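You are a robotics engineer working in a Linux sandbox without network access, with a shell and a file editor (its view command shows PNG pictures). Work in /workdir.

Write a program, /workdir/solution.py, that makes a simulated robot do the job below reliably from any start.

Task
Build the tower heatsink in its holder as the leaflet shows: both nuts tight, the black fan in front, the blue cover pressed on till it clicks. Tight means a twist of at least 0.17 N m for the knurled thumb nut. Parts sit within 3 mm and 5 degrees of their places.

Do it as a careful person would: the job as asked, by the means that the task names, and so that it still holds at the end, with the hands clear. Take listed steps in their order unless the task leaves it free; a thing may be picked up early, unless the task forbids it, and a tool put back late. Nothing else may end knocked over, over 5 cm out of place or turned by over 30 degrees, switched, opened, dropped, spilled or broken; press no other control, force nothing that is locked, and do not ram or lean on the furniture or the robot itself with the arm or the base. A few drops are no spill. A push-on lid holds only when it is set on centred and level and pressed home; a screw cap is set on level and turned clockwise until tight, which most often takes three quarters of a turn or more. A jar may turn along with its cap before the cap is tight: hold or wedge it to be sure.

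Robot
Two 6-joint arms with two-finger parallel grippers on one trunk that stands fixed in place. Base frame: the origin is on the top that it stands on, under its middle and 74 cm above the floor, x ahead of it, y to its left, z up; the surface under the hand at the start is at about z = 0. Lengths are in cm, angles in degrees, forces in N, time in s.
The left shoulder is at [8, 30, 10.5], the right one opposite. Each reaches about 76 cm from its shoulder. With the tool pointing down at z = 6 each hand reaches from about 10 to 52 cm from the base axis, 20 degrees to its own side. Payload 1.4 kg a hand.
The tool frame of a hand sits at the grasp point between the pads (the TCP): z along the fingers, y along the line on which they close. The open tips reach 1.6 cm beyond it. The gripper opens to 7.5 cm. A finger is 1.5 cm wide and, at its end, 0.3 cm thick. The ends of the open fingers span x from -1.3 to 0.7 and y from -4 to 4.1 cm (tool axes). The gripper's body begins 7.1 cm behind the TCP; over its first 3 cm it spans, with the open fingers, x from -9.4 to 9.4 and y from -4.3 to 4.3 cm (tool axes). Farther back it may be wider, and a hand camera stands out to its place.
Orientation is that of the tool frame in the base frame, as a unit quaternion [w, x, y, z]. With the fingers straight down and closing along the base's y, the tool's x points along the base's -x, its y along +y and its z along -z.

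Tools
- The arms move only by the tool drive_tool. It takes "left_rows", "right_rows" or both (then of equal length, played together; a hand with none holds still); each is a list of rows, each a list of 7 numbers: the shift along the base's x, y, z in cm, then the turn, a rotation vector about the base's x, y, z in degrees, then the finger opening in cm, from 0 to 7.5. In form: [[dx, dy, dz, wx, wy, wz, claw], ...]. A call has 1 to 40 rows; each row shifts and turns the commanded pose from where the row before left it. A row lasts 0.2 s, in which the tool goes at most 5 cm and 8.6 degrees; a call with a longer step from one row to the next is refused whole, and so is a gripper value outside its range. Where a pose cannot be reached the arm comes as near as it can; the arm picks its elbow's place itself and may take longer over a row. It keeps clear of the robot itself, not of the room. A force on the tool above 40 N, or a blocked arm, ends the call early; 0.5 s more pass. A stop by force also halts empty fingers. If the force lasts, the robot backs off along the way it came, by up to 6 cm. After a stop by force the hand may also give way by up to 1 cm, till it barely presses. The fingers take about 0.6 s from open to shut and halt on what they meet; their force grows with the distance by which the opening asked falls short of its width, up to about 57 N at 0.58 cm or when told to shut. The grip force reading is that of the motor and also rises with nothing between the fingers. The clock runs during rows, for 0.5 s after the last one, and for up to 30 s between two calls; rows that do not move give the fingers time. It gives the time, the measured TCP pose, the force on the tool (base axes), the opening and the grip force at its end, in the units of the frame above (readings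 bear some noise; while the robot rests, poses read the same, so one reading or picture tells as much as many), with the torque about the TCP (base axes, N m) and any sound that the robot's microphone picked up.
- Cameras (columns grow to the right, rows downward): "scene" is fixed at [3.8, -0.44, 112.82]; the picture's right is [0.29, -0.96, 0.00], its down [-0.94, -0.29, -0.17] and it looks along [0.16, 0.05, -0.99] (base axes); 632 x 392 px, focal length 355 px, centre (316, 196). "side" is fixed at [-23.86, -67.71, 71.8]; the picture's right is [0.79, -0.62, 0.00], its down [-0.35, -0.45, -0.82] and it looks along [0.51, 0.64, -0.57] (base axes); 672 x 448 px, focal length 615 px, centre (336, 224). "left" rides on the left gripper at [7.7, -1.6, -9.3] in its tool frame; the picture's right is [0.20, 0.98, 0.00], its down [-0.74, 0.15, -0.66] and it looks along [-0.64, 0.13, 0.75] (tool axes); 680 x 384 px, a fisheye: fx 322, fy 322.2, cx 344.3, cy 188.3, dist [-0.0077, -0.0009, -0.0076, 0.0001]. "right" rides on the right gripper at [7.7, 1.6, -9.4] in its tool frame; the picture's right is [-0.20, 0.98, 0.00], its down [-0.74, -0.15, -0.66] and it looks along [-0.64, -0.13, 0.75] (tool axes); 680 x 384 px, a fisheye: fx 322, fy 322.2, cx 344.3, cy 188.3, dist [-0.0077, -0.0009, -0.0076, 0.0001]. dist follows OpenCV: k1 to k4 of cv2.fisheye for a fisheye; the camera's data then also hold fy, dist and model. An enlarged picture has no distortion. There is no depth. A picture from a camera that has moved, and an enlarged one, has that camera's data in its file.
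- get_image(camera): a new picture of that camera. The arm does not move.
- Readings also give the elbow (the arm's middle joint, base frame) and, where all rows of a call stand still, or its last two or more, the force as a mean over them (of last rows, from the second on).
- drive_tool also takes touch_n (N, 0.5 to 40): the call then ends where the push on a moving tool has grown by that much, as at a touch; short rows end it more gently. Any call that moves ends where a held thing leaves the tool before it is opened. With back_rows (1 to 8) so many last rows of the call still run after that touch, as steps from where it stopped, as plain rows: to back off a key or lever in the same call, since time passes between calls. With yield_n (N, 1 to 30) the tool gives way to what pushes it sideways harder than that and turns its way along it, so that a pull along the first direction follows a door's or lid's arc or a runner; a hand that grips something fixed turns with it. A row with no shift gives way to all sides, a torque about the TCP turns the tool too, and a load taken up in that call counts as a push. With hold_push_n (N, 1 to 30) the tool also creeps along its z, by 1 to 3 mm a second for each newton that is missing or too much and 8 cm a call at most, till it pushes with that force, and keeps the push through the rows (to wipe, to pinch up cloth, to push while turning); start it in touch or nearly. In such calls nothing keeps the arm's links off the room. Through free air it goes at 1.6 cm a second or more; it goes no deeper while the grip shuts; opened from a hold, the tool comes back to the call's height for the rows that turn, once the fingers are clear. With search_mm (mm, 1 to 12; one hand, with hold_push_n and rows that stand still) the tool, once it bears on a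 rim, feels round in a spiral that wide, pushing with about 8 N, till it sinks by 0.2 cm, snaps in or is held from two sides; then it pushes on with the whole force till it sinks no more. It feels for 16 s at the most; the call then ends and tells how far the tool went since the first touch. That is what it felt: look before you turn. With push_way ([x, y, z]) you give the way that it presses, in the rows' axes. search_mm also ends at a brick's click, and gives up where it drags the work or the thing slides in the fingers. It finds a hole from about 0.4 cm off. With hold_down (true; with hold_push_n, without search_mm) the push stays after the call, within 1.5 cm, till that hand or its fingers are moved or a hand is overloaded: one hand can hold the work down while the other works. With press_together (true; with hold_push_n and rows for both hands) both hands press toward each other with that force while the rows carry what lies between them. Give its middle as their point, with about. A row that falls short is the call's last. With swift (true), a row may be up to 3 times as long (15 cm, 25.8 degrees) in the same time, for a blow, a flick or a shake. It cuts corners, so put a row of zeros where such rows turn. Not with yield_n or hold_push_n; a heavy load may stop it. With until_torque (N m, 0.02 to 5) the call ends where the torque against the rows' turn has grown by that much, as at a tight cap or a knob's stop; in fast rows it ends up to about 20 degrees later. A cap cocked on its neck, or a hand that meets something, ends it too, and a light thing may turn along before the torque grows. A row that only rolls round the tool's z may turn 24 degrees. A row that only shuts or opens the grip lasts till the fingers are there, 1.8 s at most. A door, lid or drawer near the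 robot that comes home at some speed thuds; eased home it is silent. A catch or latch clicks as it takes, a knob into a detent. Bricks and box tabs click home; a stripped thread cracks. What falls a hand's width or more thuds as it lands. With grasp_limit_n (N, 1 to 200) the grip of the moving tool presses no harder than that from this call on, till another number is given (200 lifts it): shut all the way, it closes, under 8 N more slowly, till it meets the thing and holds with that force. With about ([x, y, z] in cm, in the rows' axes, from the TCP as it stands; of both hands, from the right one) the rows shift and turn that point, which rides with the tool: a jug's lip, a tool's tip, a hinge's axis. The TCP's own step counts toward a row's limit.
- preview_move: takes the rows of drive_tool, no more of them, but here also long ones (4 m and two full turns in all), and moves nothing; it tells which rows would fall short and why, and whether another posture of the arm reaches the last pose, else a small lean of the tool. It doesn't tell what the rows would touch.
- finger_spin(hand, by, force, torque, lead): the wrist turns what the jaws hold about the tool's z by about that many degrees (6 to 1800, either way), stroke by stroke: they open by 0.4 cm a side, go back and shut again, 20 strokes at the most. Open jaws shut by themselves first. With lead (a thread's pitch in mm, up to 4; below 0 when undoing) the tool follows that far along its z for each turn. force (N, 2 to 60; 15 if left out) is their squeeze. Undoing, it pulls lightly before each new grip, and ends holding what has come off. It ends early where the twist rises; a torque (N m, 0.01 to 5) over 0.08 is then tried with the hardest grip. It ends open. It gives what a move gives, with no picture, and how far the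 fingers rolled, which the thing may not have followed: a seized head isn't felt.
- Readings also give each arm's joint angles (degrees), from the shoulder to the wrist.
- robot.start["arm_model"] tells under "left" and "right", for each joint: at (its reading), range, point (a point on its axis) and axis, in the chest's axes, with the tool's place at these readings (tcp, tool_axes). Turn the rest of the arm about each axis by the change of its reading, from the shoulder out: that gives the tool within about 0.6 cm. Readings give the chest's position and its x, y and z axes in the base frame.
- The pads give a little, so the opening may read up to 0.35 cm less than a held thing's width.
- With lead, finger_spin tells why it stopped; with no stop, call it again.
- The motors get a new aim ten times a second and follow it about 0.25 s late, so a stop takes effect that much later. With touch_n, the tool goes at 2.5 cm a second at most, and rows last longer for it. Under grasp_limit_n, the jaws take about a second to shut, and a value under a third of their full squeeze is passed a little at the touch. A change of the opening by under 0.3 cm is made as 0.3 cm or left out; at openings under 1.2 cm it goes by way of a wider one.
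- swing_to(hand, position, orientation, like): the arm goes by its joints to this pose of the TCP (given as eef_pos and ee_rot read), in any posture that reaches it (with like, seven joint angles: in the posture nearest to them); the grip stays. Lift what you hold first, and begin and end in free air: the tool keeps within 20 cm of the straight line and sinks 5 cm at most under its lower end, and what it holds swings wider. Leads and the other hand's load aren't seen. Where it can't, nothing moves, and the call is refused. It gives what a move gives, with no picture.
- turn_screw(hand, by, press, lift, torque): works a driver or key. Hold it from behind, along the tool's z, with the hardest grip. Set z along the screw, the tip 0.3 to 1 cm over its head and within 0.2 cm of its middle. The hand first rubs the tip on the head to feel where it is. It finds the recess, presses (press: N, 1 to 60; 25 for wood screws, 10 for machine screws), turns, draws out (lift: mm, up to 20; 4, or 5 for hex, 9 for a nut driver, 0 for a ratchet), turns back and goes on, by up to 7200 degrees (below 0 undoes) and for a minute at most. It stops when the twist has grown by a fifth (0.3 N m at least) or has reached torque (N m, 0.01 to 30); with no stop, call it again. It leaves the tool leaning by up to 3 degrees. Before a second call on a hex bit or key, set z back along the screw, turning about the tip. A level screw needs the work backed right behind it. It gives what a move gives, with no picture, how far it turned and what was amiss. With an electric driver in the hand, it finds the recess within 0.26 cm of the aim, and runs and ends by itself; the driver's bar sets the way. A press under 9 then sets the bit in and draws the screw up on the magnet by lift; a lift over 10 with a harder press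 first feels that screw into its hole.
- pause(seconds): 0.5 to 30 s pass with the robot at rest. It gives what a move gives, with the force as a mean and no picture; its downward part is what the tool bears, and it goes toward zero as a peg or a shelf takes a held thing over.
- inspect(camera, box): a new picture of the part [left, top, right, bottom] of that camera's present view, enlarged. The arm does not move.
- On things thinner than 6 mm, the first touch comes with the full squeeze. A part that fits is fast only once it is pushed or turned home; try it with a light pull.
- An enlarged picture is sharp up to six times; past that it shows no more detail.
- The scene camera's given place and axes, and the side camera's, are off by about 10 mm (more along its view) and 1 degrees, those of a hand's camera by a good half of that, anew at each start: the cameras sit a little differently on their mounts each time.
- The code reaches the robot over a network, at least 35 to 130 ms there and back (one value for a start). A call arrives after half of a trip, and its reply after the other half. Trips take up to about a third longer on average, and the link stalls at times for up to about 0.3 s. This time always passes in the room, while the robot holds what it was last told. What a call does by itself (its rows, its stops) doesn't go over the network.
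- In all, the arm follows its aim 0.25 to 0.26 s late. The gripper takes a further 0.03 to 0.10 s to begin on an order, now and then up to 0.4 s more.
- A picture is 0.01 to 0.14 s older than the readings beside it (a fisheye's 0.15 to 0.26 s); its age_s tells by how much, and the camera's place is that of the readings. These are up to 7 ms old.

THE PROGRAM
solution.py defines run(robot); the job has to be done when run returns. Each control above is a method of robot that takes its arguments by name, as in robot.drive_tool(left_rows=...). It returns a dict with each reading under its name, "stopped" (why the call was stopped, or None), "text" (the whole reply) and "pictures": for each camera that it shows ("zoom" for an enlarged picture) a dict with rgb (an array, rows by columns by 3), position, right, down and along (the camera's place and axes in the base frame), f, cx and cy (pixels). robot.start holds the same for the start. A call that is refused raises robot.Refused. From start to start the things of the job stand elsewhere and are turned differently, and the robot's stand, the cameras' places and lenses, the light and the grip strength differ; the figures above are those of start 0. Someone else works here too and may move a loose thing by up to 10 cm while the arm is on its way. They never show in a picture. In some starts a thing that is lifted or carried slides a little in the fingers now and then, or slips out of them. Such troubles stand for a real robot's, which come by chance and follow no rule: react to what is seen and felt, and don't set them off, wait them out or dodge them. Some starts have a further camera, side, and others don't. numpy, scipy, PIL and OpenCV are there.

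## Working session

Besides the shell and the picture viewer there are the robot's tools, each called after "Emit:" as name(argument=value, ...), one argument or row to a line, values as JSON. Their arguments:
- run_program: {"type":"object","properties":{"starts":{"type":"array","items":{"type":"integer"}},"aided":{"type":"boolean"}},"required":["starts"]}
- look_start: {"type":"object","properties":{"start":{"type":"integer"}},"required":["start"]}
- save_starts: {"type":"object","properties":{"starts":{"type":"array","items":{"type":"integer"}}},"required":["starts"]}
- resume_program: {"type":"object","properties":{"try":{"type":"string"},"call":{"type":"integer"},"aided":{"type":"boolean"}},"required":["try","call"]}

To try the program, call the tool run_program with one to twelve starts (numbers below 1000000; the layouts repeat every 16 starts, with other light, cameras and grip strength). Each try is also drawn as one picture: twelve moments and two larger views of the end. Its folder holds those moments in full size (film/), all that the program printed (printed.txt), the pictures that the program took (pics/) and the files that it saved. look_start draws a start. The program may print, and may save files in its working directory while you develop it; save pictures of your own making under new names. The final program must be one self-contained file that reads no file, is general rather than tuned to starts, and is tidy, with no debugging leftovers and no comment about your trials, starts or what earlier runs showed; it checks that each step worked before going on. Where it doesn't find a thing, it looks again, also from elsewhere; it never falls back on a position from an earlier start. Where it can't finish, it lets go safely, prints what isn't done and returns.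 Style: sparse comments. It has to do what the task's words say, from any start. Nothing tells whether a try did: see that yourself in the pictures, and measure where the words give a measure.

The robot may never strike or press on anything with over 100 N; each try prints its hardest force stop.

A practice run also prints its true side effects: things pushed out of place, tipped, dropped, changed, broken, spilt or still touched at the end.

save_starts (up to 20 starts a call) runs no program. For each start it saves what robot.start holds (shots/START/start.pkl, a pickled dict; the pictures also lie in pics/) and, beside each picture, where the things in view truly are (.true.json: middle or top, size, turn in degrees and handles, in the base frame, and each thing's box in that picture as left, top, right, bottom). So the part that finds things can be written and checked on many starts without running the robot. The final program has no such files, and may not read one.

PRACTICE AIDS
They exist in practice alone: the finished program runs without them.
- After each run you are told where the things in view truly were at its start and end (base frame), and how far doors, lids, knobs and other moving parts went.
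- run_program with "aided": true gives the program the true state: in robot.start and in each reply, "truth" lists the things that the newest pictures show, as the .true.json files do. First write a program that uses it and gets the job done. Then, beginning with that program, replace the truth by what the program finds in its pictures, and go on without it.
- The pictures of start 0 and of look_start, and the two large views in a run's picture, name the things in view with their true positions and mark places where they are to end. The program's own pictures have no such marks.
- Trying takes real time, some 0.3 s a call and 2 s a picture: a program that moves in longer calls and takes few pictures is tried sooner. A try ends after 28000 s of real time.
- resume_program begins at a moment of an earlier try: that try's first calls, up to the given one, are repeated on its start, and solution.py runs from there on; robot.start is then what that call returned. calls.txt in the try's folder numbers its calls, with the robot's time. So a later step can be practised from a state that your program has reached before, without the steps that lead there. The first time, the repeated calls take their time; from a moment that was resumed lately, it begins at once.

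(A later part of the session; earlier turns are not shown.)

```bash
cd /workdir; cat src/a_geo.py src/b_shape.py src/c_parts.py
```

```text
"""Builds the tower heatsink. Lengths are in cm, angles in degrees, poses are 4x4 matrices."""
import copy
import functools
import itertools

import cv2
import numpy as np
from scipy.ndimage import minimum_filter1d
from scipy.spatial.transform import Rotation

X, Y, Z = np.eye(3)


# ---------------------------------------------------------------- poses

def pose(p=(0, 0, 0), turn=(0, 0, 0)):
    T = np.eye(4)
    T[:3, :3] = cv2.Rodrigues(np.radians(np.asarray(turn, float)))[0]
    T[:3, 3] = p
    return T


def flat(x, y, z=0.0, yaw=0.0):
    return pose((x, y, z), (0, 0, yaw))


def inv(T):
    return np.linalg.inv(T)


def carry(T, P):
    P = np.asarray(P, float) @ T[..., :3, :3].swapaxes(-1, -2)
    return P + (T[:3, 3] if T.ndim == 2 else T[:, None, :3, 3])


def turn_of(R):
    return Rotation.from_matrix(R[..., :3, :3]).as_rotvec(degrees=True)


def gap(A, B):
    """Shift and turn, in world axes, that take pose B to pose A."""
    turn = turn_of(A[..., :3, :3] @ B[..., :3, :3].swapaxes(-1, -2))
    return np.concatenate([A[..., :3, 3] - B[..., :3, 3], turn], -1)


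def nudge(T, d):
    d = np.array(d, float)
    out = np.broadcast_to(T, np.broadcast_shapes(T.shape, d.shape[:-1] + (4, 4))).copy()
    out[..., :3, :3] = Rotation.from_rotvec(d[..., 3:], degrees=True).as_matrix() @ out[..., :3, :3]
    out[..., :3, 3] += d[..., :3]
    return out


def raised(T, height):
    return pose((0, 0, height)) @ T


def tool_at(p, yaw=0.0, pitch=0.0):
    """Fingers down with the camera toward -x, leant by pitch toward the camera, then turned by yaw."""
    return flat(*p, yaw) @ pose(turn=(0, -pitch, 0)) @ np.diag([-1.0, 1, -1, 1])


def spread(slack, axes=None):
    """Covariance of a pose that may be off by slack along and about the given axes."""
    R = np.eye(6) if axes is None else np.kron(np.eye(2), axes[:3, :3])
    return R @ np.diag(np.square(slack) + 1e-8) @ R.T


def lever(offset):
    """Maps a pose's shift and turn to those of a point that rides with it at the offset."""
    A = np.eye(6)
    A[:3, 3:] = np.radians(np.cross(np.eye(3), offset)).T
    return A


def yaw_of(T):
    return np.degrees(np.arctan2(T[1, 0] - T[0, 1], T[0, 0] + T[1, 1]))


def tilt_of(T):
    return np.degrees(np.arccos(np.clip(T[2, 2], -1, 1)))


def wrap(angle, period=360):
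    return (angle + period / 2) % period - period / 2


def norm(v):
    return np.linalg.norm(v, axis=-1)


def unit(v):
    v = np.asarray(v, float)
    return v / (norm(v)[..., None] + 1e-12)


def across(axis):
    a = unit(np.cross(axis, X if abs(axis[0]) < 0.8 else Y))
    return a, np.cross(axis, a)


def lattice(x, y, z, n=5):
    return np.array(list(itertools.product(*(np.linspace(*span, n) if np.ndim(span) else [span] for span in (x, y, z)))))


# ---------------------------------------------------------------- shapes

class Shape:
    """A union of convex solids, with the lines that it shows to a camera."""

    def __init__(self, spacing=0.2):
        self.spacing, self.creases = spacing, 0.7
        self.solids, self.lines, self.rods, self.corners = [], [], [], []

    def count(self, length):
        return max(2, int(length / self.spacing + 0.37))

    def line(self, a, b, n1=Z, n2=None, weight=1.0):
        """An edge between faces with the normals n1 and n2, or a line drawn on the face n1."""
        a, b = np.array(a, float), np.array(b, float)
        n = self.count(norm(b - a))
        P = a + np.outer((np.arange(n) + 0.5) / n, b - a)
        self.add(P, unit(b - a), n1, n1 if n2 is None else n2, weight)

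    def add(self, P, tangent, n1, n2, weight):
        parts = [np.broadcast_to(v, P.shape) for v in (P, tangent, n1, n2)]
        self.lines.append(np.column_stack(parts + [np.full(len(P), weight)]))

    def outline(self, corners, normal=Z, weight=1.0):
        for a, b in zip(corners, np.roll(corners, 1, 0)):
            self.line(a, b, normal, weight=weight)

    def circle(self, centre, r, normal=Z, rim=False, weight=1.0):
        a, b = across(normal)
        n = max(12, self.count(2 * np.pi * r))
        t = np.arange(n) * 2 * np.pi / n
        out = np.outer(np.cos(t), a) + np.outer(np.sin(t), b)
        self.add(np.array(centre) + r * out, np.cross(normal, out), normal, out if rim else normal, weight)

    def solid(self, planes, weight=1.0):
        planes = np.array(planes, float)
        planes /= norm(planes[:, :3])[:, None]
        self.solids.append(planes)
        A, d = planes[:, :3], planes[:, 3]
        trios = np.array(list(itertools.combinations(range(len(A)), 3)))
        trios = trios[abs(np.linalg.det(A[trios])) > 1e-3]
        corners = np.linalg.solve(A[trios], d[trios][..., None])[..., 0]
        self.corners.append(corners[(corners @ A.T < d + 1e-6).all(1)])
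        for i, j in itertools.combinations(range(len(A)) if weight else (), 2):
            t = np.cross(A[i], A[j])
            if norm(t) < 0.1:
                continue
            p = np.linalg.solve([A[i], A[j], t], [d[i], d[j], 0])
            t = unit(t)
            rate, room = A @ t, d - A @ p
            if (room[abs(rate) < 1e-6] < -1e-6).any():
                continue
            lo = (room[rate < -1e-6] / rate[rate < -1e-6]).max()
            hi = (room[rate > 1e-6] / rate[rate > 1e-6]).min()
            if hi - lo > 0.33:
                self.line(p + lo * t, p + hi * t, A[i], A[j], weight)

    def box(self, x, y, z, top=(0, 0), corner=0.0, weight=1.0):
        """top: bevels of the upper edges that face x and y; corner: bevel of the upright edges."""
        spans = [sorted(v) for v in (x, y, z)]
        faces = [[np.r_[-axis, -lo], np.r_[axis, hi]] for axis, (lo, hi) in zip((X, Y, Z), spans)]
        planes = [f for pair in faces for f in pair]
        for side, cut in zip(faces, top):
            planes += [f + faces[2][1] - [0, 0, 0, cut] for f in side if cut]
        planes += [f + g - [0, 0, 0, corner] for f in faces[0] for g in faces[1] if corner]
        self.solid(planes, weight)

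    def rod(self, a, b, ra, rb=None, ends=(False, False), weight=1.0):
        a, b, rb = np.array(a, float), np.array(b, float), ra if rb is None else rb
        axis, length = unit(b - a), norm(b - a)
        u, v = across(axis)
        planes = [np.r_[-axis, -axis @ a], np.r_[axis, axis @ b]]
        for t in np.arange(8) * np.pi / 4:
            n = u * np.cos(t) + v * np.sin(t) + axis * 0.92 * (ra - rb) / length
            planes.append(np.r_[n, n @ a + 0.92 * ra])
        self.solid(planes, 0)
        if weight:
            n = self.count(length)
            t = (np.arange(n) + 0.5) / n
            slope = np.full(n, (ra - rb) / length)
            self.rods.append(np.c_[a + np.outer(t, b - a), np.tile(axis, (n, 1)), ra + t * (rb - ra), slope,
                                   np.full(n, weight)])
        for shown, centre, r, normal in zip(ends, (a, b), (ra, rb), (-axis, axis)):
            if shown:
                self.circle(centre, r, normal, rim=True, weight=weight)

    def done(self):
        self.lines = np.vstack(self.lines + [np.zeros((0, 13))])
        self.rods = np.vstack(self.rods + [np.zeros((0, 9))])
        self.planes = np.vstack(self.solids)
        self.starts = np.cumsum([0] + [len(s) for s in self.solids[:-1]])
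        corners = np.vstack(self.corners)
        self.low, self.high = corners.min(0), corners.max(0)
        self.frame = np.array(list(itertools.product(*zip(self.low, self.high))))
        skin = np.vstack([corners, self.lines[:, :3], self.rods[:, :3]])
        self.skin = skin[np.unique(np.floor(skin / 0.9), axis=0, return_index=True)[1]]
        return self

    def edges(self, eye):
        """Points, tangents and weights of all lines; those turned away from the eye weigh nothing."""
        L = self.lines
        ray = unit(eye - L[:, :3])
        f1, f2 = (ray * L[:, 6:9]).sum(1), (ray * L[:, 9:12]).sum(1)
        bend = (L[:, 6:9] * L[:, 9:12]).sum(1)
        front = np.minimum(f1, f2)
        crease = self.creases * ((bend < 0.5) & (front > 0))
        weight = np.where(f1 * f2 < 0, 1.0, np.where(bend > 0.99, front > 0.15, crease))
        points, tangents, weights = [L[:, :3]], [L[:, 3:6]], [weight * L[:, 12]]
        centre, axis, r, slope, w = self.rods[:, :3], self.rods[:, 3:6], *self.rods[:, 6:].T
        ray = eye - centre
        height = (ray * axis).sum(1)
        ray = ray - height[:, None] * axis
        cos = (r - slope * height) / (norm(ray) + 1e-9)
        for side in (1, -1):
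            sin = side * np.sqrt(np.clip(1 - cos ** 2, 0, 1))
            out = cos[:, None] * unit(ray) + sin[:, None] * np.cross(axis, unit(ray))
            points.append(centre + r[:, None] * out)
            tangents.append(unit(axis - slope[:, None] * out))
            weights.append(w * (abs(cos) < 0.95))
        return np.vstack(points), np.vstack(tangents), np.concatenate(weights)

    def hides(self, eye, P, grow=-0.012):
        A, d = self.planes[:, :3], self.planes[:, 3] + grow
        room = (d - A @ eye).astype(np.float32)
        rate = ((P - eye) @ A.T).astype(np.float32)
        rate[abs(rate) < 1e-9] = 1e-9
        t = room / rate
        enter = np.maximum.reduceat(np.where(rate < 0, t, 0), self.starts, 1)
        leave = np.minimum.reduceat(np.where(rate > 0, np.minimum(t, 1), 1), self.starts, 1)
        return (np.maximum(enter, 0) < leave).any(1)

    def distance(self, P, within):
        """A lower bound of each point's distance from the shape; it is tight only within the given distances."""
        out = norm(np.maximum(np.maximum(self.low - P, P - self.high), 0))
        near = out < within
        if near.any():
            over = P[near] @ self.planes[:, :3].T - self.planes[:, 3]
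            over = np.maximum.reduceat(over, self.starts, 1).min(1)
            out[near] = np.where(over < 0, over, np.maximum(over, out[near]))
        return out


# ---------------------------------------------------------------- the parts
# Each has its origin under its middle and the holder's axes when in place: x from front to back, z up.

SIDES = (-1, 1)
PLATE, COMB_TOP, PITCH, STUD_X, LEG_Y = 0.8, 4.8, 1.5, 4.2, 2.9
PIPE_R, PIPE_H, RACK_PLATE, RACK_PITCH = 0.395, 12.5, 0.7, 4.0
PACK_H, NUT_H, NUT_R, STUD_H, FAN_X = 2.0, 1.25, 1.08, 3.1, 3.34
TIP = 1.4


def make_holder():
    s = Shape()
    s.box((-7.5, 7.5), (-7, 7), (0.1, PLATE), (0.12, 0.12))
    s.outline([(-7.2, -3, PLATE), (-6.1, -3, PLATE), (-6.1, 3, PLATE), (-7.2, 3, PLATE)], weight=1.5)
    bevel = (0.23, 0.23)
    for i in SIDES:
        for j in SIDES:
            s.circle((i * 6.8, j * 6.3, PLATE + 0.17), 0.335)
            for a, b in ((0.42, 1.08), (1.92, 2.575)):
                s.box((j * a, j * b), (i * 2.195, i * 3.34), (PLATE, COMB_TOP), bevel, weight=0.5)
        s.box((-2.575, 2.575), (i * 3.34, i * 4), (PLATE, COMB_TOP), bevel, weight=0.5)
        s.box((i * 5.23, i * 5.79), (-1.1, 1.1), (PLATE, 1.37), (0.21, 0.21), weight=0.5)
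        s.box((-2, 2), (i * 1.835, i * 2.4), (PLATE, 1.2), (0.21, 0.21), weight=0.3)
    return s.done()


def make_rack():
    s = Shape()
    s.box((-6, 6), (-5.1, 5.1), (0, RACK_PLATE), (0.12, 0.12))
    for i in SIDES:
        for j in SIDES:
            s.circle((i * 5.3, j * 4.4, RACK_PLATE + 0.17), 0.335, weight=2)
            for x in (-RACK_PITCH, 0, RACK_PITCH):
                s.box((x + j * 0.45, x + j * 1.05), (i * 2.2, i * 3.34), (RACK_PLATE, 4.7), (0.23, 0.23), weight=0)
        s.box((-5.05, 5.05), (i * 3.34, i * 4), (RACK_PLATE, 4.7), (0.23, 0.23), weight=0.2)
    return s.done()


def make_base():
    s = Shape(0.15)
    s.box((-2.6, 2.6), (-1.79, 1.79), (0, 0.5))
    for i in SIDES:
        s.box((i * 2.6, i * 5.18), (-1.19, 1.19), (0, 0.39))
        for a, b in ((0.425, 1.075), (1.925, 2.6)):
            s.box((i * a, i * b), (-1.79, 1.79), (0.5, 1.1), (0.17, 0.17), weight=0.5)
        s.rod((i * STUD_X, 0, 0.39), (i * STUD_X, 0, 1.37), 0.69, ends=(False, True))
        s.rod((i * STUD_X, 0, 1.37), (i * STUD_X, 0, STUD_H - 0.17), 0.245, weight=1.5)
        s.rod((i * STUD_X, 0, STUD_H - 0.17), (i * STUD_X, 0, STUD_H), 0.245, 0.15, ends=(False, True))
    return s.done()


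def make_pipe():
    s = Shape()
    for i in SIDES:
        s.rod((0, i * LEG_Y, PIPE_R + 1), (0, i * LEG_Y, PIPE_H - 1), PIPE_R)
        s.rod((0, i * LEG_Y, PIPE_H - 1), (0, i * LEG_Y, PIPE_H), PIPE_R, 0.1, weight=3)
        arc = [(0, i * (LEG_Y - 1 + np.sin(t)), PIPE_R + 1 - np.cos(t)) for t in np.linspace(0, np.pi / 2, 4)]
        for a, b in zip(arc, arc[1:]):
            s.rod(a, b, PIPE_R)
    s.rod((0, 1 - LEG_Y, PIPE_R), (0, LEG_Y - 1, PIPE_R), PIPE_R)
    return s.done()


def make_bar():
    s = Shape(0.15)
    s.box((-5.3, 5.3), (-1.4, 1.4), (0, 0.8), corner=0.4)
    s.box((-2.2, 2.2), (-1.32, 1.32), (0.8, 1.8), weight=0.4)
    for i in SIDES:
        s.circle((i * STUD_X, 0, 0.8), 0.29, weight=2)
    return s.done()


def make_nut():
    s = Shape(0.08)
    s.rod((0, 0, 0.25), (0, 0, NUT_H), NUT_R, ends=(True, True))
    s.rod((0, 0, 0), (0, 0, 0.25), 0.8, ends=(True, False))
    s.circle((0, 0, NUT_H), 0.28, weight=2)
    return s.done()


def make_pack():
    s = Shape(0.15)
    s.box((-2.6, 2.6), (-3.85, 3.85), (0, PACK_H), weight=0)
    end = [(2.6, 4.2), (2.14, 4.2), (2.14, 3.85), (1.66, 3.85), (1.66, 4.2)]
    end = [(-x, y) for x, y in end] + end[::-1]
    for i in SIDES:
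        for x in ((-2.6, -2.14), (-1.66, 1.66), (2.14, 2.6)):
            s.box(x, (i * 3.85, i * 4.2), (0, PACK_H), weight=0)
        for x in (-PITCH, 0, PITCH):
            s.circle((x, i * LEG_Y, PACK_H), 0.412, weight=1.5)
        for j in SIDES:
            s.line((i * 2.6, j * 4.2, 0), (i * 2.6, j * 4.2, PACK_H), i * X, j * Y, 0.5)
    ring = np.array([(i * x, i * y) for i in SIDES for x, y in end])
    for a, b in zip(ring, np.roll(ring, -1, 0)):
        out = unit([a[1] - b[1], b[0] - a[0], 0])
        s.line((*a, PACK_H), (*b, PACK_H), Z, out)
        if norm(a - b) > 1:
            s.line((*a, 0), (*b, 0), -Z, out, 0.4)
    return s.done()


def make_fan():
    s = Shape()
    bevels = [(0, i, j, 3.6 + 7.96 * (j > 0)) for i in SIDES for j in SIDES]
    faces = [(-1, 0, 0, 1.81), (1, 0, 0, 0.7), (0, -1, 0, 3.96), (0, 1, 0, 3.96), (0, 0, -1, 0), (0, 0, 1, 7.96)]
    s.solid(faces + bevels)
    for i, x in zip(SIDES, (-1.81, 0.7)):
        s.box((-0.15, 1.8), (i * 4.24, i * 4.48), (0, 8))
        s.box((-0.15, 0.7), (i * 3.96, i * 4.24), (0, 7.96), weight=0)
        s.box((0.7, 1.82), (i * 3.74, i * 4.45), (8, 8.25))
        s.box((1.26, 1.62), (i * 3.9, i * 4.24), (0.06, 8), weight=0.5)
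        s.circle((x, 0, 3.98), 3.675, i * X, weight=0.6)
        for y, z in itertools.product((-3.42, 3.42), repeat=2):
            s.circle((x, y, 3.98 + z), 0.225, i * X, weight=1.5)
    return s.done()


def make_cover():
    s = Shape(0.15)
    s.box((-2.4, 2.4), (-3.59, 3.59), (0, 1.08), corner=0.22)
    s.box((-2.3, 2.3), (-3.5, 3.5), (1.08, 1.165), weight=0)
    s.box((-2.39, 2.39), (-3.59, 3.59), (1.165, 1.4), (0.05, 0.05), corner=0.15)
    return s.done()


def make_leaflet():
    s = Shape(0.6)
    up, out = np.array([0.447, 0, 0.894]), np.array([-0.894, 0, 0.447])
    s.solid([(*out, 0), (*-out, 0.3), (*up, 29.7), (*-up, 0), (*Y, 21), (*-Y, 21)], 0)
    s.outline([-21 * Y, 21 * Y, 21 * Y + 29.7 * up, -21 * Y + 29.7 * up], out)
    return s.done()


def make_block(x, y, z):
    s = Shape(1.0)
    s.box(x, y, z)
    return s.done()


# Sections of a finger in tool axes: z, x of the flat and of the curved side, y of the inner and outer face.
FINGER = np.array([(TIP, 0.62, -0.45, 0, 0.29), (1.1, 0.62, -0.76, 0, 0.36), (0.1, 0.63, -1.67, 0.01, 0.52),
                   (-1.4, 0.65, -3.0, 0.09, 0.78), (-2.9, 0.67, -4.29, 0.17, 1.39), (-4.4, 0.69, -5.83, 0.3, 2.0),
                   (-5.1, 0.7, -7.2, 0.37, 2.27)])


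def finger_sections(opening, side):
    return np.array([[(x, side * (opening / 2 + y), z) for x, y in ((xf, yi), (xf, yo), (xc, yo), (xc, yi))]
                     for z, xf, xc, yi, yo in FINGER])


@functools.cache
def make_fingers(opening):
    s = Shape(0.15)
    for side in SIDES:
        sections = finger_sections(opening, side)
        for a, b in zip(sections, sections[1:]):
            normals = unit(np.cross(np.roll(a, -1, 0) - a, b - a))
            normals *= np.sign((normals * (a - (a + b).mean(0) / 2)).sum(1))[:, None]
            s.solid([(*Z, a[0, 2]), (*-Z, -b[0, 2]), *np.c_[normals, (normals * a).sum(1)]], 0)
            for j in range(4):
                s.line(a[j], b[j], normals[j], normals[j - 1])
                if a[0, 2] == TIP:
                    s.line(a[j], a[(j + 1) % 4], Z, normals[j])
        s.box((-9, 0.7), (side * (opening / 2 + 0.3), side * (opening / 2 + 2.7)), (-7, -5.1), weight=0)
    s.box((-9, 0.8), (-4.7, 4.7), (-9.2, -6.3), weight=0)
    s.creases = 0
    return s.done()


@functools.cache
def hand_balls(opening, camera_y):
    """Balls (x, y, z, r) in tool axes that stand for the hand."""
    balls = []
    for side in SIDES:
        sections = finger_sections(opening, side)
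        foot = sections[-1] + [[0, 0, -1.6], [0, 0.4 * side, -1.6], [-1.9, 0.4 * side, -1.6], [-1.9, 0, -1.6]]
        sections = np.vstack([sections, foot[None]])
        for section in np.vstack([sections, (sections[2:] + sections[1:-1]) / 2]):
            for share in np.linspace(0, 1, int(np.ptp(section[:, 0]) / 1.1) + 2):
                balls += [(*p, 0) for p in share * section[:2] + (1 - share) * section[:1:-1]]
    balls += [(x, y, -8.0, 1.1) for x in (-0.3, -2.9, -5.5, -8) for y in np.linspace(-3.7, 3.7, 6)]
    balls += [(-4.4, 0, z, 3.1) for z in (-11, -14, -17)] + [(-8.2, 0, -10.3, 1.8)]
    balls += [(x, camera_y * (x + 4.4) / 13.6, -11.8, 0.7) for x in np.arange(-1, 8, 1.2)]
    return np.array(balls + [(9.2, camera_y * 1.15, -11.1, 2.0)])


SHAPES = dict(holder=make_holder(), rack=make_rack(), base=make_base(), pipe=make_pipe(), bar=make_bar(),
              nut=make_nut(), pack=make_pack(), fan=make_fan(), cover=make_cover(), leaflet=make_leaflet(),
              carton=make_block((-17, 17), (-9, 9), (0, 9)))
```

```bash
cd /workdir; cat src/d_fit.py src/e_chain.py
```

```text
# ---------------------------------------------------------------- fitting shapes to pictures

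ON_TABLE = spread((3, 3, 0, 0, 0, 20))


class Body:
    """A shape or a camera at a pose; doubt is that pose's covariance, or None where it is taken as known."""

    def __init__(self, shape, T, doubt=None):
        self.shape = shape
        self.expect(T, doubt)

    def expect(self, T, doubt=None):
        self.T, self.prior, self.doubt, self.rest = T.copy(), T.copy(), doubt, doubt

    def corners(self):
        return carry(self.T, self.shape.frame)

    def gaps(self, centres, radii):
        """How far rows of balls keep from the body."""
        distance = self.shape.distance(carry(inv(self.T), centres).reshape(-1, 3), np.tile(radii + 3, len(centres)))
        return distance.reshape(len(centres), -1) - radii


class View:
    def __init__(self, picture, camera=None):
        self.picture = picture
        self.rgb = picture["rgb"]
        self.size = np.array(self.rgb.shape[1::-1])
        self.told = np.eye(4)
        axes = np.array([picture["right"], picture["down"], picture["along"]]).T
        self.told[:3, :3] = Rotation.from_matrix(axes).as_matrix()
        self.told[:3, 3] = picture["position"]
        self.camera = camera or Body(None, self.told)
        self.f = np.array([picture["f"], picture.get("fy", picture["f"])])
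        self.centre = np.array([picture["cx"], picture["cy"]])
        self.dist = picture["dist"] if picture.get("model") == "fisheye" else None
        self.screens = []
        self.tensors, self.paints = {}, {}

    def lens(self, Q):
        if self.dist is None:
            return Q[..., :2] / np.maximum(Q[..., 2:], 1e-3) * self.f + self.centre
        r = norm(Q[..., :2]) + 1e-9
        angle = np.arctan2(r, Q[..., 2])
        bent = angle * np.polyval([*self.dist[::-1], 1], np.minimum(angle, 1.25) ** 2)
        return Q[..., :2] * (bent / r)[..., None] * self.f + self.centre

    def project(self, P):
        return self.lens(carry(inv(self.camera.T), P))

    def pixels(self, point):
        """Pixels per cm at a point."""
        return self.f[0] / norm(point - self.camera.T[:3, 3])

    def inside(self, u, margin=3):
        ok = ((u > margin) & (u < self.size - margin)).all(-1)
        return ok if self.dist is None else ok & (norm(u - self.centre) < 1.03 * self.f[0])

    def sample(self, image, u):
        grid = np.clip(u - 0.5, -9, 9999).astype(np.float32).reshape(len(u), -1, 2)
        out = cv2.remap(image, grid, None, cv2.INTER_LINEAR, borderMode=cv2.BORDER_CONSTANT)
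        return out.reshape(u.shape[:-1] + image.shape[2:])

    def tensor(self, blur):
        if blur not in self.tensors:
            image = cv2.GaussianBlur(self.rgb.astype(np.float32), (0, 0), blur)
            gx, gy = (cv2.Scharr(image, -1, *order, scale=np.hypot(blur, 0.8) / 13) for order in ((1, 0), (0, 1)))
            self.tensors[blur] = np.dstack([(gx * gx).sum(2), (gx * gy).sum(2), (gy * gy).sum(2)])
        return self.tensors[blur]

    def contrast(self, u, normal, blur):
        """Height of the colour step across the given normals."""
        J = self.sample(self.tensor(blur), u)
        nx, ny = normal[..., 0], normal[..., 1]
        along = J[..., 0] * nx * nx + 2 * J[..., 1] * nx * ny + J[..., 2] * ny * ny
        return np.sqrt(np.maximum(along - 3 * (J[..., 0] + J[..., 2] - along), 0))


class Trace:
    """The lines of a body that one view shows."""

    def __init__(self, view, body, others=()):
        self.view, self.body = view, body
        eye = view.camera.T[:3, 3]
        P, tangent, weight = body.shape.edges(carry(inv(body.T), eye))
        world = carry(body.T, P)
        keep = np.flatnonzero((weight > 0) & view.inside(view.project(world)))
        screens = [(b.shape, b.T, -0.012) for b in {body, *others}]
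        screens += [(shape, view.camera.T @ T, 0.08) for shape, T in view.screens]
        for shape, T, grow in screens:
            if len(keep):
                keep = keep[~shape.hides(carry(inv(T), eye), carry(inv(T), world[keep]), grow)]
        self.index, self.P, self.tangent, self.weight = keep, P[keep], tangent[keep], weight[keep]
        self.place()

    def place(self):
        self.world = carry(self.body.T, self.P)
        self.u = self.view.project(self.world)
        step = self.view.project(carry(self.body.T, self.P + 0.01 * self.tangent)) - self.u
        self.normal = unit(step[:, ::-1] * [1, -1])

    def search(self, reach):
        """Finds the picture's edges within reach pixels of each point."""
        blur = 0.8 if reach < 7 else 1.5 if reach < 16 else 2.5
        offsets = np.linspace(-reach - 1, reach + 1, 2 * min(int(2 * reach) + 2, 24) + 1)
        c = self.view.contrast(self.u[:, None] + offsets[:, None] * self.normal[:, None], self.normal[:, None], blur)
        left, mid, right = c[:, :-2], c[:, 1:-1], c[:, 2:]
        peak = (mid > left) & (mid >= right) & (mid > 6)
        shift = 0.5 * (left - right) / np.minimum(left - 2 * mid + right, -1e-6)
        self.found = offsets[1:-1] + np.clip(shift, -1, 1) * (offsets[1] - offsets[0])
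        self.strength = peak * mid ** 2 / (mid ** 2 + 20 ** 2)
        self.step = peak * mid
        self.u0, self.normal0 = self.u, self.normal

    def match(self, width):
        """Each point's signed distance from its best edge, and how much it counts."""
        miss = self.found - ((self.u - self.u0) * self.normal0).sum(1)[:, None]
        near = 1 / (1 + (miss / width) ** 2) ** 2
        best = np.arange(len(miss)), (near * self.strength * np.sqrt(self.step)).argmax(1)
        return miss[best], (near * self.strength)[best]

    def slopes(self):
        """Pixels across each line per cm that its point moves."""
        moved = self.view.project(self.world[:, None] + 0.01 * np.eye(3)) - self.u[:, None]
        return (moved * self.normal0[:, None]).sum(2) / 0.01


def fit(views, bodies, reach=0.4, others=()):
    """Moves doubtful bodies and cameras till the lines lie on the pictures' edges; rest is the doubt that is left."""
    movers = [b for b in dict.fromkeys([*bodies, *(v.camera for v in views)]) if b.doubt is not None]
    slots, n = {b: slice(6 * k, 6 * k + 6) for k, b in enumerate(movers)}, 6 * len(movers)
    stiff = np.zeros((n, n))
    for b in movers:
        stiff[slots[b], slots[b]] = np.linalg.inv(b.doubt)
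    for shrink in (1, 0.6, 0.35, 0.2, 0.1, 0):
        traces = [Trace(v, b, [*bodies, *others]) for v in views for b in bodies if v.camera in slots or b in slots]
        traces = [t for t in traces if len(t.P) >= 8]
        for t in traces:
            t.reach = max(reach * shrink * t.view.pixels(t.world.mean(0)), 2.5)
            t.search(t.reach)
        for share in (0.8, 0.6, 0.45, 0.4):
            H, g = stiff.copy(), stiff @ np.concatenate([gap(b.prior, b.T) for b in movers])
            for t in traces:
                miss, weight = t.match(t.reach * share)
                slopes, J = t.slopes(), np.zeros((len(miss), n))
                for b, sign in ((t.body, 1), (t.view.camera, -1)):
                    if b in slots:
                        J[:, slots[b]] = sign * np.c_[slopes, np.radians(np.cross(t.world - b.T[:3, 3], slopes))]
                weight = weight * t.weight / t.reach ** 2
                H += (J.T * weight) @ J
                g += J.T @ (weight * miss)
            step = np.linalg.solve(H, g)
            for b in movers:
                b.T = nudge(b.T, step[slots[b]])
            for t in traces:
                t.place()
    rest = np.linalg.inv(H)
    for b in movers:
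        b.rest = rest[slots[b], slots[b]]


def agreement(views, body, others=()):
    """The share of a body's visible lines that lie on edges."""
    traces = [t for t in (Trace(v, body, others) for v in views) if len(t.P) >= 8]
    for t in traces:
        t.search(3)
    return sum(t.weight @ t.match(1.5)[1] for t in traces) / (sum(t.weight.sum() for t in traces) + 5)


def fit_widely(views, body, mover, others=(), reach=0.3):
    """Like fit, for one body or camera that may lie too far off its prior; returns the agreement."""
    tries = np.random.default_rng(0).multivariate_normal(np.zeros(6), mover.doubt, 2000)
    poses, scores = nudge(mover.prior, tries), 0.0
    mover.T = mover.prior.copy()
    for t in (Trace(v, body, others) for v in views):
        if len(t.P) >= 8:
            some = slice(None, None, len(t.P) // 100 + 1)
            moved = carry(poses, t.P[some]) if mover is body else carry(mover.T @ inv(poses), t.world[some])
            blur = int(np.clip(0.1 * t.view.pixels(t.world.mean(0)), 2, 5))
            c = t.view.contrast(t.view.project(moved), t.normal[some], blur)
            scores = scores + (c ** 2 / (c ** 2 + 20 ** 2)) @ t.weight[some]
    results = []
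    for T in [mover.prior, *poses[np.argsort(-np.atleast_1d(scores))[:4]]]:
        mover.T = T.copy()
        fit(views, [body], reach, others)
        off = gap(mover.T, mover.prior)
        share = agreement(views, body, others)
        results.append((share - 0.002 * off @ np.linalg.solve(mover.doubt, off), share, mover.T, mover.rest))
    _, share, mover.T, mover.rest = max(results, key=lambda r: r[0])
    return share
# ---------------------------------------------------------------- kinematics

JOINTS = [0, 1, 3, 4, 5, 6]


def spin(axis, angles):
    K = np.cross(np.eye(3), axis)
    a = np.radians(angles)[:, None, None]
    return np.eye(3) + np.sin(a) * K + (1 - np.cos(a)) * K @ K


class Chain:
    """An arm's geometry; every method takes rows of six joint angles or a stack of poses."""

    def __init__(self, start, side):
        model, chest = start["arm_model"][side], np.array(start["chest position"])
        self.at, self.range, points, axes = (np.array(model[k])[JOINTS] for k in ("at", "range", "point", "axis"))
        self.points, self.axes = points + chest, unit(axes)
        self.tool = pose(model["tcp"] + chest, turn_of(np.array(model["tool_axes"]).T))

    def forward(self, q):
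        """The tool's poses, and each joint's point and axis."""
        q = np.atleast_2d(q)
        R, t = np.tile(np.eye(3), (len(q), 1, 1)), np.zeros((len(q), 3))
        points, axes = [], []
        for point, axis, angles in zip(self.points, self.axes, (q - self.at).T):
            points.append(R @ point + t)
            axes.append(R @ axis)
            R = R @ spin(axis, angles)
            t = points[-1] - R @ point
        T = np.tile(np.eye(4), (len(q), 1, 1))
        T[:, :3, :3], T[:, :3, 3] = R, t
        return T @ self.tool, np.stack(points, 1), np.stack(axes, 1)

    def guess(self, T):
        wrist = T @ inv(self.tool) @ np.r_[self.points[5], 1]
        start, out = self.points[5] - self.points[0], wrist[:, :3] - self.points[0]
        swing = np.degrees(np.arctan2(out[:, 1], out[:, 0]) - np.arctan2(start[1], start[0]))
        q = np.tile([0, 35, 75, 60, 90, 0.0], (len(T), 1))
        q[:, 0] = self.at[0] + swing * self.axes[0, 2]
        now, _, axes = self.forward(q)
        a, b = now[:, :3, 1], T[:, :3, 1]
        q[:, 5] = np.degrees(np.arctan2((np.cross(a, b) * axes[:, 5]).sum(1), (a * b).sum(1)))
        return q

    def solve(self, T, seed):
        """Joint angles for the poses, and whether they reach them."""
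        q = np.broadcast_to(seed, (len(T), 6)).copy()
        busy = np.arange(len(T))
        for _ in range(25):
            now, points, axes = self.forward(q[busy])
            miss = gap(T[busy], now) * np.repeat([1, np.radians(20)], 3)
            J = np.concatenate([np.cross(axes, now[:, None, :3, 3] - points), 20 * axes], 2)
            step = np.degrees(np.linalg.solve(J @ J.swapaxes(1, 2) + 0.2 * np.eye(6), J @ miss[..., None])[..., 0])
            q[busy] += step * np.minimum(1, 20 / (abs(step).max(1, keepdims=True) + 1e-9))
            busy = busy[norm(miss) > 0.01]
            if not len(busy):
                break
        return q, ~np.isin(np.arange(len(T)), busy)

    def room(self, q):
        return np.minimum(q - self.range[:, 0], self.range[:, 1] - q).min(-1)
```

```bash
cd /workdir; cat src/f_arm.py
```

```text
# ---------------------------------------------------------------- an arm

class Trouble(Exception):
    """A step can't go on as planned."""


class Dropped(Trouble):
    """The held part has left the fingers."""


class Lost(Exception):
    """There is no use in trying again."""


# How far an arm may be off its readings: joint zeros, sag, foot, tool, and a part that holds only nearby.
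ERRORS = np.r_[2, 1.5, 1.5, 3, 3, 3, 0.7, 0.7, 0.7, 2.5, 2.5, 0.15, 0.5, 0.7, 1.5,
               0.1, 0.1, 0.1, 0.15, 0.15, 0.15, 0.06, 0.06, 0.06, 0.15, 0.15, 0.15]
NEARBY = slice(21, 27)
MOUNT = (0.45, 0.45, 0.9, 0.4, 0.4, 0.4)
JITTER = spread((0.03, 0.03, 0.03, 0.1, 0.1, 0.1))
OPEN, ROOM = 7.5, 3.0
FOLDED, SWEEP = np.array([-10, 100, 76]), np.array([1.5, 1.5, 1, 0.6, 0.5, 0.4])


class Arm:
    """Moves a hand in the room's frame, and learns from its camera how the readings differ from the truth."""

    def __init__(self, robot, side, obstacles):
        self.robot, self.side, self.obstacles = robot, side, obstacles
        self.chain = Chain(robot.start, side)
        self.errors, self.doubt = np.zeros(len(ERRORS)), np.diag(ERRORS ** 2)
        self.claw, self.other, self.snapped = OPEN, None, False
        self.held = self.grasp = self.grip = self.first_grip = None
        self.take_in(robot.start)
        self.learnt_at = self.aim = self.q
        self.mount = self.told_mount = inv(self.read) @ View(robot.start["pictures"][side]).told

    def take_in(self, reply):
        w, *v = reply[self.side + "_ee_rot"]
        self.read = pose(reply[self.side + "_eef_pos"], Rotation.from_quat([*v, w]).as_rotvec(degrees=True))
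        self.q = self.chain.solve(self.read[None], np.array(reply[self.side + "_joint angles"])[JOINTS])[0][0]
        self.opening = reply[self.side + "_opening"]
        self.torque = np.array(reply[self.side + "_ft_torque"])
        self.force = np.array(reply.get(self.side + "_mean force", reply[self.side + "_wrist_force"]))

    # -------- the model

    def model(self, q):
        """True tool poses for motor angles, their slopes against the errors, and the joints' places."""
        T, points, axes = self.chain.forward(np.add(q, self.errors[:6]))
        n, tcp, R = len(T), T[:, None, :3, 3], T[:, :3, :3]
        joints = np.concatenate([np.radians(np.cross(axes, tcp - points)), axes], 2).swapaxes(1, 2)
        weight = (np.cross(carry(T, [(-3, 0, -9)]) - points, -Z) * axes).sum(2) / [1, 30, 30, 15, 1, 1]
        foot, tool = np.tile(np.eye(6), (n, 1, 1)), np.zeros((n, 6, 6))
        foot[:, :3, 3:] = np.radians(np.cross(np.eye(3), tcp - points[:, :1])).swapaxes(1, 2)
        tool[:, :3, :3] = tool[:, 3:, 3:] = R
        slopes = np.concatenate([joints, (joints * weight[:, None])[:, :, 1:4], foot, tool,
                                 np.broadcast_to(np.eye(6), (n, 6, 6))], 2)
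        return nudge(T, slopes[:, :, 6:] @ self.errors[6:]), slopes, points + self.errors[9:12]

    @property
    def T(self):
        return self.model(self.q)[0][0]

    @property
    def load(self):
        return self.T @ self.grip

    def solve(self, T, seed=None):
        """Motor angles for true poses, and the degrees they keep from their limits (below 0: out of reach)."""
        T = np.reshape(T, (-1, 4, 4))
        q = self.chain.guess(T) if seed is None else np.broadcast_to(seed, (len(T), 6))
        for _ in range(3):
            rest = self.model(q)[1][:, :, 6:] @ self.errors[6:]
            q, reached = self.chain.solve(nudge(T, -rest), q + self.errors[:6])
            q = q - self.errors[:6]
        return q, np.where(reached, self.chain.room(q), -99)

    # -------- the camera

    def fit_mount(self):
        """Finds where the camera truly sits, from the fingers at two openings."""
        camera, shots = Body(None, self.mount, spread(MOUNT, self.mount)), []
        for opening in (OPEN, 2.5):
            self.jaws(opening)
            view = View(self.robot.get_image(camera=self.side)["pictures"][self.side], camera)
            shots.append(([view], Body(make_fingers(round(self.opening, 2)), np.eye(4))))
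            self.told_mount = inv(self.read) @ view.told
        self.jaws(OPEN)
        share = fit_widely(*shots[0], camera, reach=0.5)
        camera.expect(camera.T, camera.rest + spread((0.05, 0.05, 0.05, 0.1, 0.1, 0.1)))
        fit(*shots[1][:1], [shots[1][1]], 0.15)
        if min(share, agreement(*shots[1])) < 0.55:
            return False
        self.mount = camera.T
        return True

    def camera(self):
        fade = np.exp(-norm(self.q - self.learnt_at) / 40)
        self.learnt_at = self.q
        self.errors[NEARBY] *= fade
        self.doubt[NEARBY] *= fade
        self.doubt[:, NEARBY] *= fade
        self.doubt[NEARBY, NEARBY] += np.diag(ERRORS[NEARBY] ** 2) * (1 - fade ** 2)
        (T,), (slopes,), _ = self.model(self.q)
        A = lever(T[:3, :3] @ self.mount[:3, 3])
        self.slopes = A @ slopes
        return Body(None, T @ self.mount, self.slopes @ self.doubt @ self.slopes.T + A @ JITTER @ A.T)

    def learn(self, camera):
        gain = self.doubt @ self.slopes.T @ np.linalg.inv(camera.doubt)
        self.errors += gain @ gap(camera.T, camera.prior)
        self.doubt -= gain @ (camera.doubt - camera.rest) @ gain.T

    def look(self):
        view = View(self.robot.get_image(camera=self.side)["pictures"][self.side])
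        self.q = self.chain.solve((view.told @ inv(self.told_mount))[None], self.q)[0][0]
        view.camera, view.screens = self.camera(), [(make_fingers(round(self.opening, 1)), inv(self.mount))]
        return [view]

    def zoom(self, views, points):
        """Adds an enlarged view of the points."""
        wide = views[0]
        u = np.clip(wide.project(points), 0, wide.size)
        half = np.clip(np.ptp(u, axis=0).max() / 2 + 12, 70, wide.size[1] / 2)
        middle = np.clip((u.min(0) + u.max(0)) / 2, half, wide.size - half)
        box = [int(v) for v in (*(middle - half), *(middle + half))]
        views.append(View(self.robot.inspect(camera=self.side, box=box)["pictures"]["zoom"], wide.camera))
        views[-1].screens = wide.screens

    # -------- keeping clear

    def balls(self, q, opening=None):
        T, _, points = self.model(q)
        balls = hand_balls(round(self.opening if opening is None else opening, 1), round(self.mount[1, 3], 1))
        if self.held:
            balls = np.vstack([balls, carry(self.grip, self.held.shape.skin) @ np.eye(3, 4)])
        links = [points[:, k] + share * (points[:, k + 1] - points[:, k])
                 for k, shares in ((3, (1,)), (2, (1, 0.75, 0.5, 0.25)), (1, (1, 0.75, 0.5))) for share in shares]
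        radii = np.r_[balls[:, 3], 4.5, 4.5, 5, 6, 6, 5, 5, 5]
        return np.concatenate([carry(T, balls[:, :3]), np.stack(links, 1)], 1), radii

    def clearance(self, q, opening=None, spare=(), other=True):
        """For each posture, the distance of the arm and its load from all else, up to 3 cm."""
        P, radii = self.balls(q, opening)
        gaps = [norm(P[:, :-8] - P[:, k, None]) - radii[:-8] - radii[k] for k in (-3, -2, -1)]
        P, radii = P[:, :-2], radii[:-2]
        gaps += [body.gaps(P, radii) for body in self.obstacles() if body is not self.held and body not in spare]
        if other:
            (centres,), sizes = self.other.balls(self.other.q)
            keep = (sizes > 0) | (np.arange(len(sizes)) % 6 == 0)
            gaps += [norm(P - centre) - radii - size - 1 for centre, size in zip(centres[keep], sizes[keep])
                     if norm(P[:, 0] - centre).min() < 25 or size > 4]
        return np.minimum(np.min([g.min(1) for g in gaps], 0), 3)

    def between(self, a, b, pace):
        """Postures from a to b, at most pace cm and twice as many degrees apart."""
        steps = np.diff(self.chain.forward(np.linspace(a, b, 9))[0], axis=0)
        length = max(norm(steps[:, :3, 3]).max(), np.degrees(norm(steps[:, :3, :3]).max()) / 2)
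        return np.linspace(a, b, int(8 * length / pace) + 2)[1:]

    def way_out(self, q):
        """A posture near q that has more room, on a way that is no tighter than q itself."""
        T, start = self.model(q)[0][0], self.clearance(q)[0]
        if start > 1.8:
            return q
        ways = unit([-T[:3, 2], *(way for way in lattice((-1, 1), (-1, 1), (0, 2), 3) if way.any())])
        far, room = self.solve([pose(9 * way) @ T for way in ways], q)
        postures = np.linspace(q, np.where(room[:, None] > -99, far, q), 19, axis=1)
        clear = self.clearance(postures.reshape(-1, 6)).reshape(len(ways), -1)
        clear = np.minimum(clear, self.chain.room(postures) + start)
        dip = np.minimum(np.minimum.accumulate(clear, 1) - min(start, 1.0), 0)
        merit = np.minimum(clear, 2.3) + 6 * dip - 0.03 * np.arange(19)
        return postures.reshape(-1, 6)[merit.argmax()]

    def route(self, start, goal, margin=2.2):
        """Postures on a free way between two others; near its ends the way may be as tight as they are."""
        places, slack = self.model([start, goal])[0], self.clearance([start, goal])

        def blocked(q):
            away = np.stack([gap(self.model(q)[0], T) for T in places], 1)
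            need = 0.75 * slack - 0.1 + 0.1 * margin * (norm(away[..., :3]) + norm(away[..., 3:]) / 6)
            return (self.clearance(q) < np.minimum(need.min(1), margin)).any()

        def free(a, b):
            q = self.between(a, b, 1.2)
            return not any(blocked(q[k::4]) for k in range(min(len(q), 4)))

        def fold(q, share=1.0):
            return q + share * np.r_[0, FOLDED - q[1:4], 0, 0]

        def nearest(tree, q):
            return min(tree, key=lambda path: norm((path[-1] - q) * SWEEP))

        def straighten(path):
            k = next(k for k in range(len(path) - 1, 0, -1) if k == 1 or free(path[0], path[k]))
            return [path[k]] + (straighten(path[k:]) if k + 1 < len(path) else [])

        if free(start, goal):
            return [goal]
        for stop in (fold(q, k) for k in (0.1, 0.2, 0.4, 0.7) for q in ((start + goal) / 2, start, goal)):
            if free(stop, goal) and free(start, stop):
                return [stop, goal]
        trees, chance = ([[start]], [[goal]]), np.random.default_rng(0)
        for k, order in itertools.product(range(100), SIDES):
            here, there = trees[::order]
            target = fold(here[0][0], chance.random()) + chance.normal(size=6) * 20
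            path = nearest(here, target)
            aside = path[-1] + unit(target - path[-1]) * chance.uniform(5, 20) * (k > 0)
            for stop in (aside, fold(aside, 0.3), fold(aside)):
                if self.chain.room(stop) < min(ROOM, self.chain.room(path[-1])) or not free(path[-1], stop):
                    break
                path, rest = [*path, stop], nearest(there, stop)
                here.append(path)
                if free(stop, rest[-1]):
                    note('rrt', k, margin)
                    return straighten((path + rest[::-1])[::order])
        if margin > 0.7:
            return self.route(start, goal, margin / 1.8)
        raise Trouble(f"the {self.side} arm finds no free way")

    # -------- moving

    def drive(self, steps, claws=None, **options):
        """Plays steps of the commanded pose; tells why they were stopped, if they were."""
        parts = np.maximum(norm(steps[:, :3]) / 4.9, norm(steps[:, 3:]) / 8.5).astype(int) + 1
        rows = np.c_[steps / parts[:, None], np.broadcast_to(self.claw if claws is None else claws, len(steps))]
        rows = np.repeat(rows, parts, 0).tolist()
        for k in range(0, len(rows), 40):
            reply = self.robot.drive_tool(**{self.side + "_rows": rows[k:k + 40]}, **options)
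            self.claw = rows[k:k + 40][-1][6]
            self.snapped |= "snap" in str(reply.get("heard"))
            self.take_in(reply)
            if self.held and self.opening < self.grasp.width - 1:
                self.aim = self.q
                raise Dropped(f"the {self.held.name} slipped out of the fingers")
            if reply["stopped"]:
                return reply["stopped"]
        return None

    def follow(self, q, claws=None, **options):
        T = self.chain.forward(np.vstack([self.aim, q, q[-1], q[-1]]))[0]
        claws = None if claws is None else np.r_[claws, claws[-1], claws[-1]]
        stopped = self.drive(gap(T[1:], T[:-1]).round(6), claws, **options)
        self.aim = self.q if stopped else q[-1]
        return stopped

    def travel(self, stops):
        """Moves through postures, the slower the tighter it is."""
        q = np.vstack([self.between(a, b, 0.5) for a, b in zip([self.aim, *stops], stops)])
        clear = minimum_filter1d(self.clearance(q), 7)
        clock = np.cumsum(0.5 / np.clip(1.3 * clear, 0.6, 2.5 if self.held else 3.8))
        ticks = np.linspace(0, clock[-1], int(clock[-1]) + 2)[1:]
        if self.follow(np.transpose([np.interp(ticks, clock, angles) for angles in q.T])):
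            raise Trouble(f"the {self.side} arm met something on its way")

    def swing(self, goal):
        direct = self.between(self.q, goal, 0.5)
        if len(direct) < 30 and self.clearance(direct).min() > min(*self.clearance([self.q, goal]), 1.5) - 0.1:
            return self.travel([goal])
        leave, enter = self.way_out(self.q), self.way_out(goal)
        stops = [leave, *self.route(leave, enter)]
        if self.clearance(goal)[0] > 1.0:
            return self.travel([*stops, goal])
        self.travel(stops)
        self.settle(self.model(enter)[0][0], 0.2, 2)
        return self.travel([goal])

    def go(self, T, within=0.15):
        (q,), (room,) = self.solve(T)
        if room < -1:
            raise Trouble(f"the {self.side} arm can't reach its goal")
        self.swing(q)
        self.settle(T, within)
        if norm(gap(T, self.T)[:3]) > within + 0.7:
            self.aim = self.q
            raise Trouble(f"the {self.side} arm is held up")

    def line(self, T, pace=1.0, **options):
        now = self.model(self.aim)[0][0]
        way = gap(T, now)
        count = int(max(norm(way[:3]), norm(way[3:]) / 3) / pace) + 1
        q, room = self.solve(nudge(now, np.linspace(0, way, count + 1)[1:]), self.q)
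        if room.min() < -5:
            raise Trouble(f"the {self.side} arm can't reach its goal")
        return self.follow(q, **options)

    def settle(self, T, within=0.1, tries=5):
        """The arm comes to rest a little off its aim, by chance, so small misses are mended only in part."""
        if norm(gap(T, self.model(self.aim)[0][0])) > 0.03:
            self.line(T)
        before = np.inf
        for _ in range(tries):
            miss = gap(T, self.T) * [1, 1, 0.6, 0.12, 0.12, 0.12]
            size = max(norm(miss[:3]), norm(miss[3:]))
            if size < within or size > max(0.8 * before, 0.22):
                return
            before = size
            self.aim = self.aim + np.clip(2.5 * size, 0.4, 0.9) * (self.q - self.aim)
            self.line(T)

    def alight(self, T, within=0.1):
        """Brings the load to T from above; the joints' friction then stays as it is on the way further down."""
        for k in range(4):
            if k:
                self.aim = self.aim + 0.7 * (self.q - self.aim)
            self.line(raised(T, 0.5) @ inv(self.grip), 0.3)
            self.line(T @ inv(self.grip), 0.2)
            if norm(gap(T, self.load)[:3] * [1, 1, 0.6]) < within:
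                return

    def jaws(self, opening, **options):
        self.drive(np.zeros((2, 6)), opening, **options)
```

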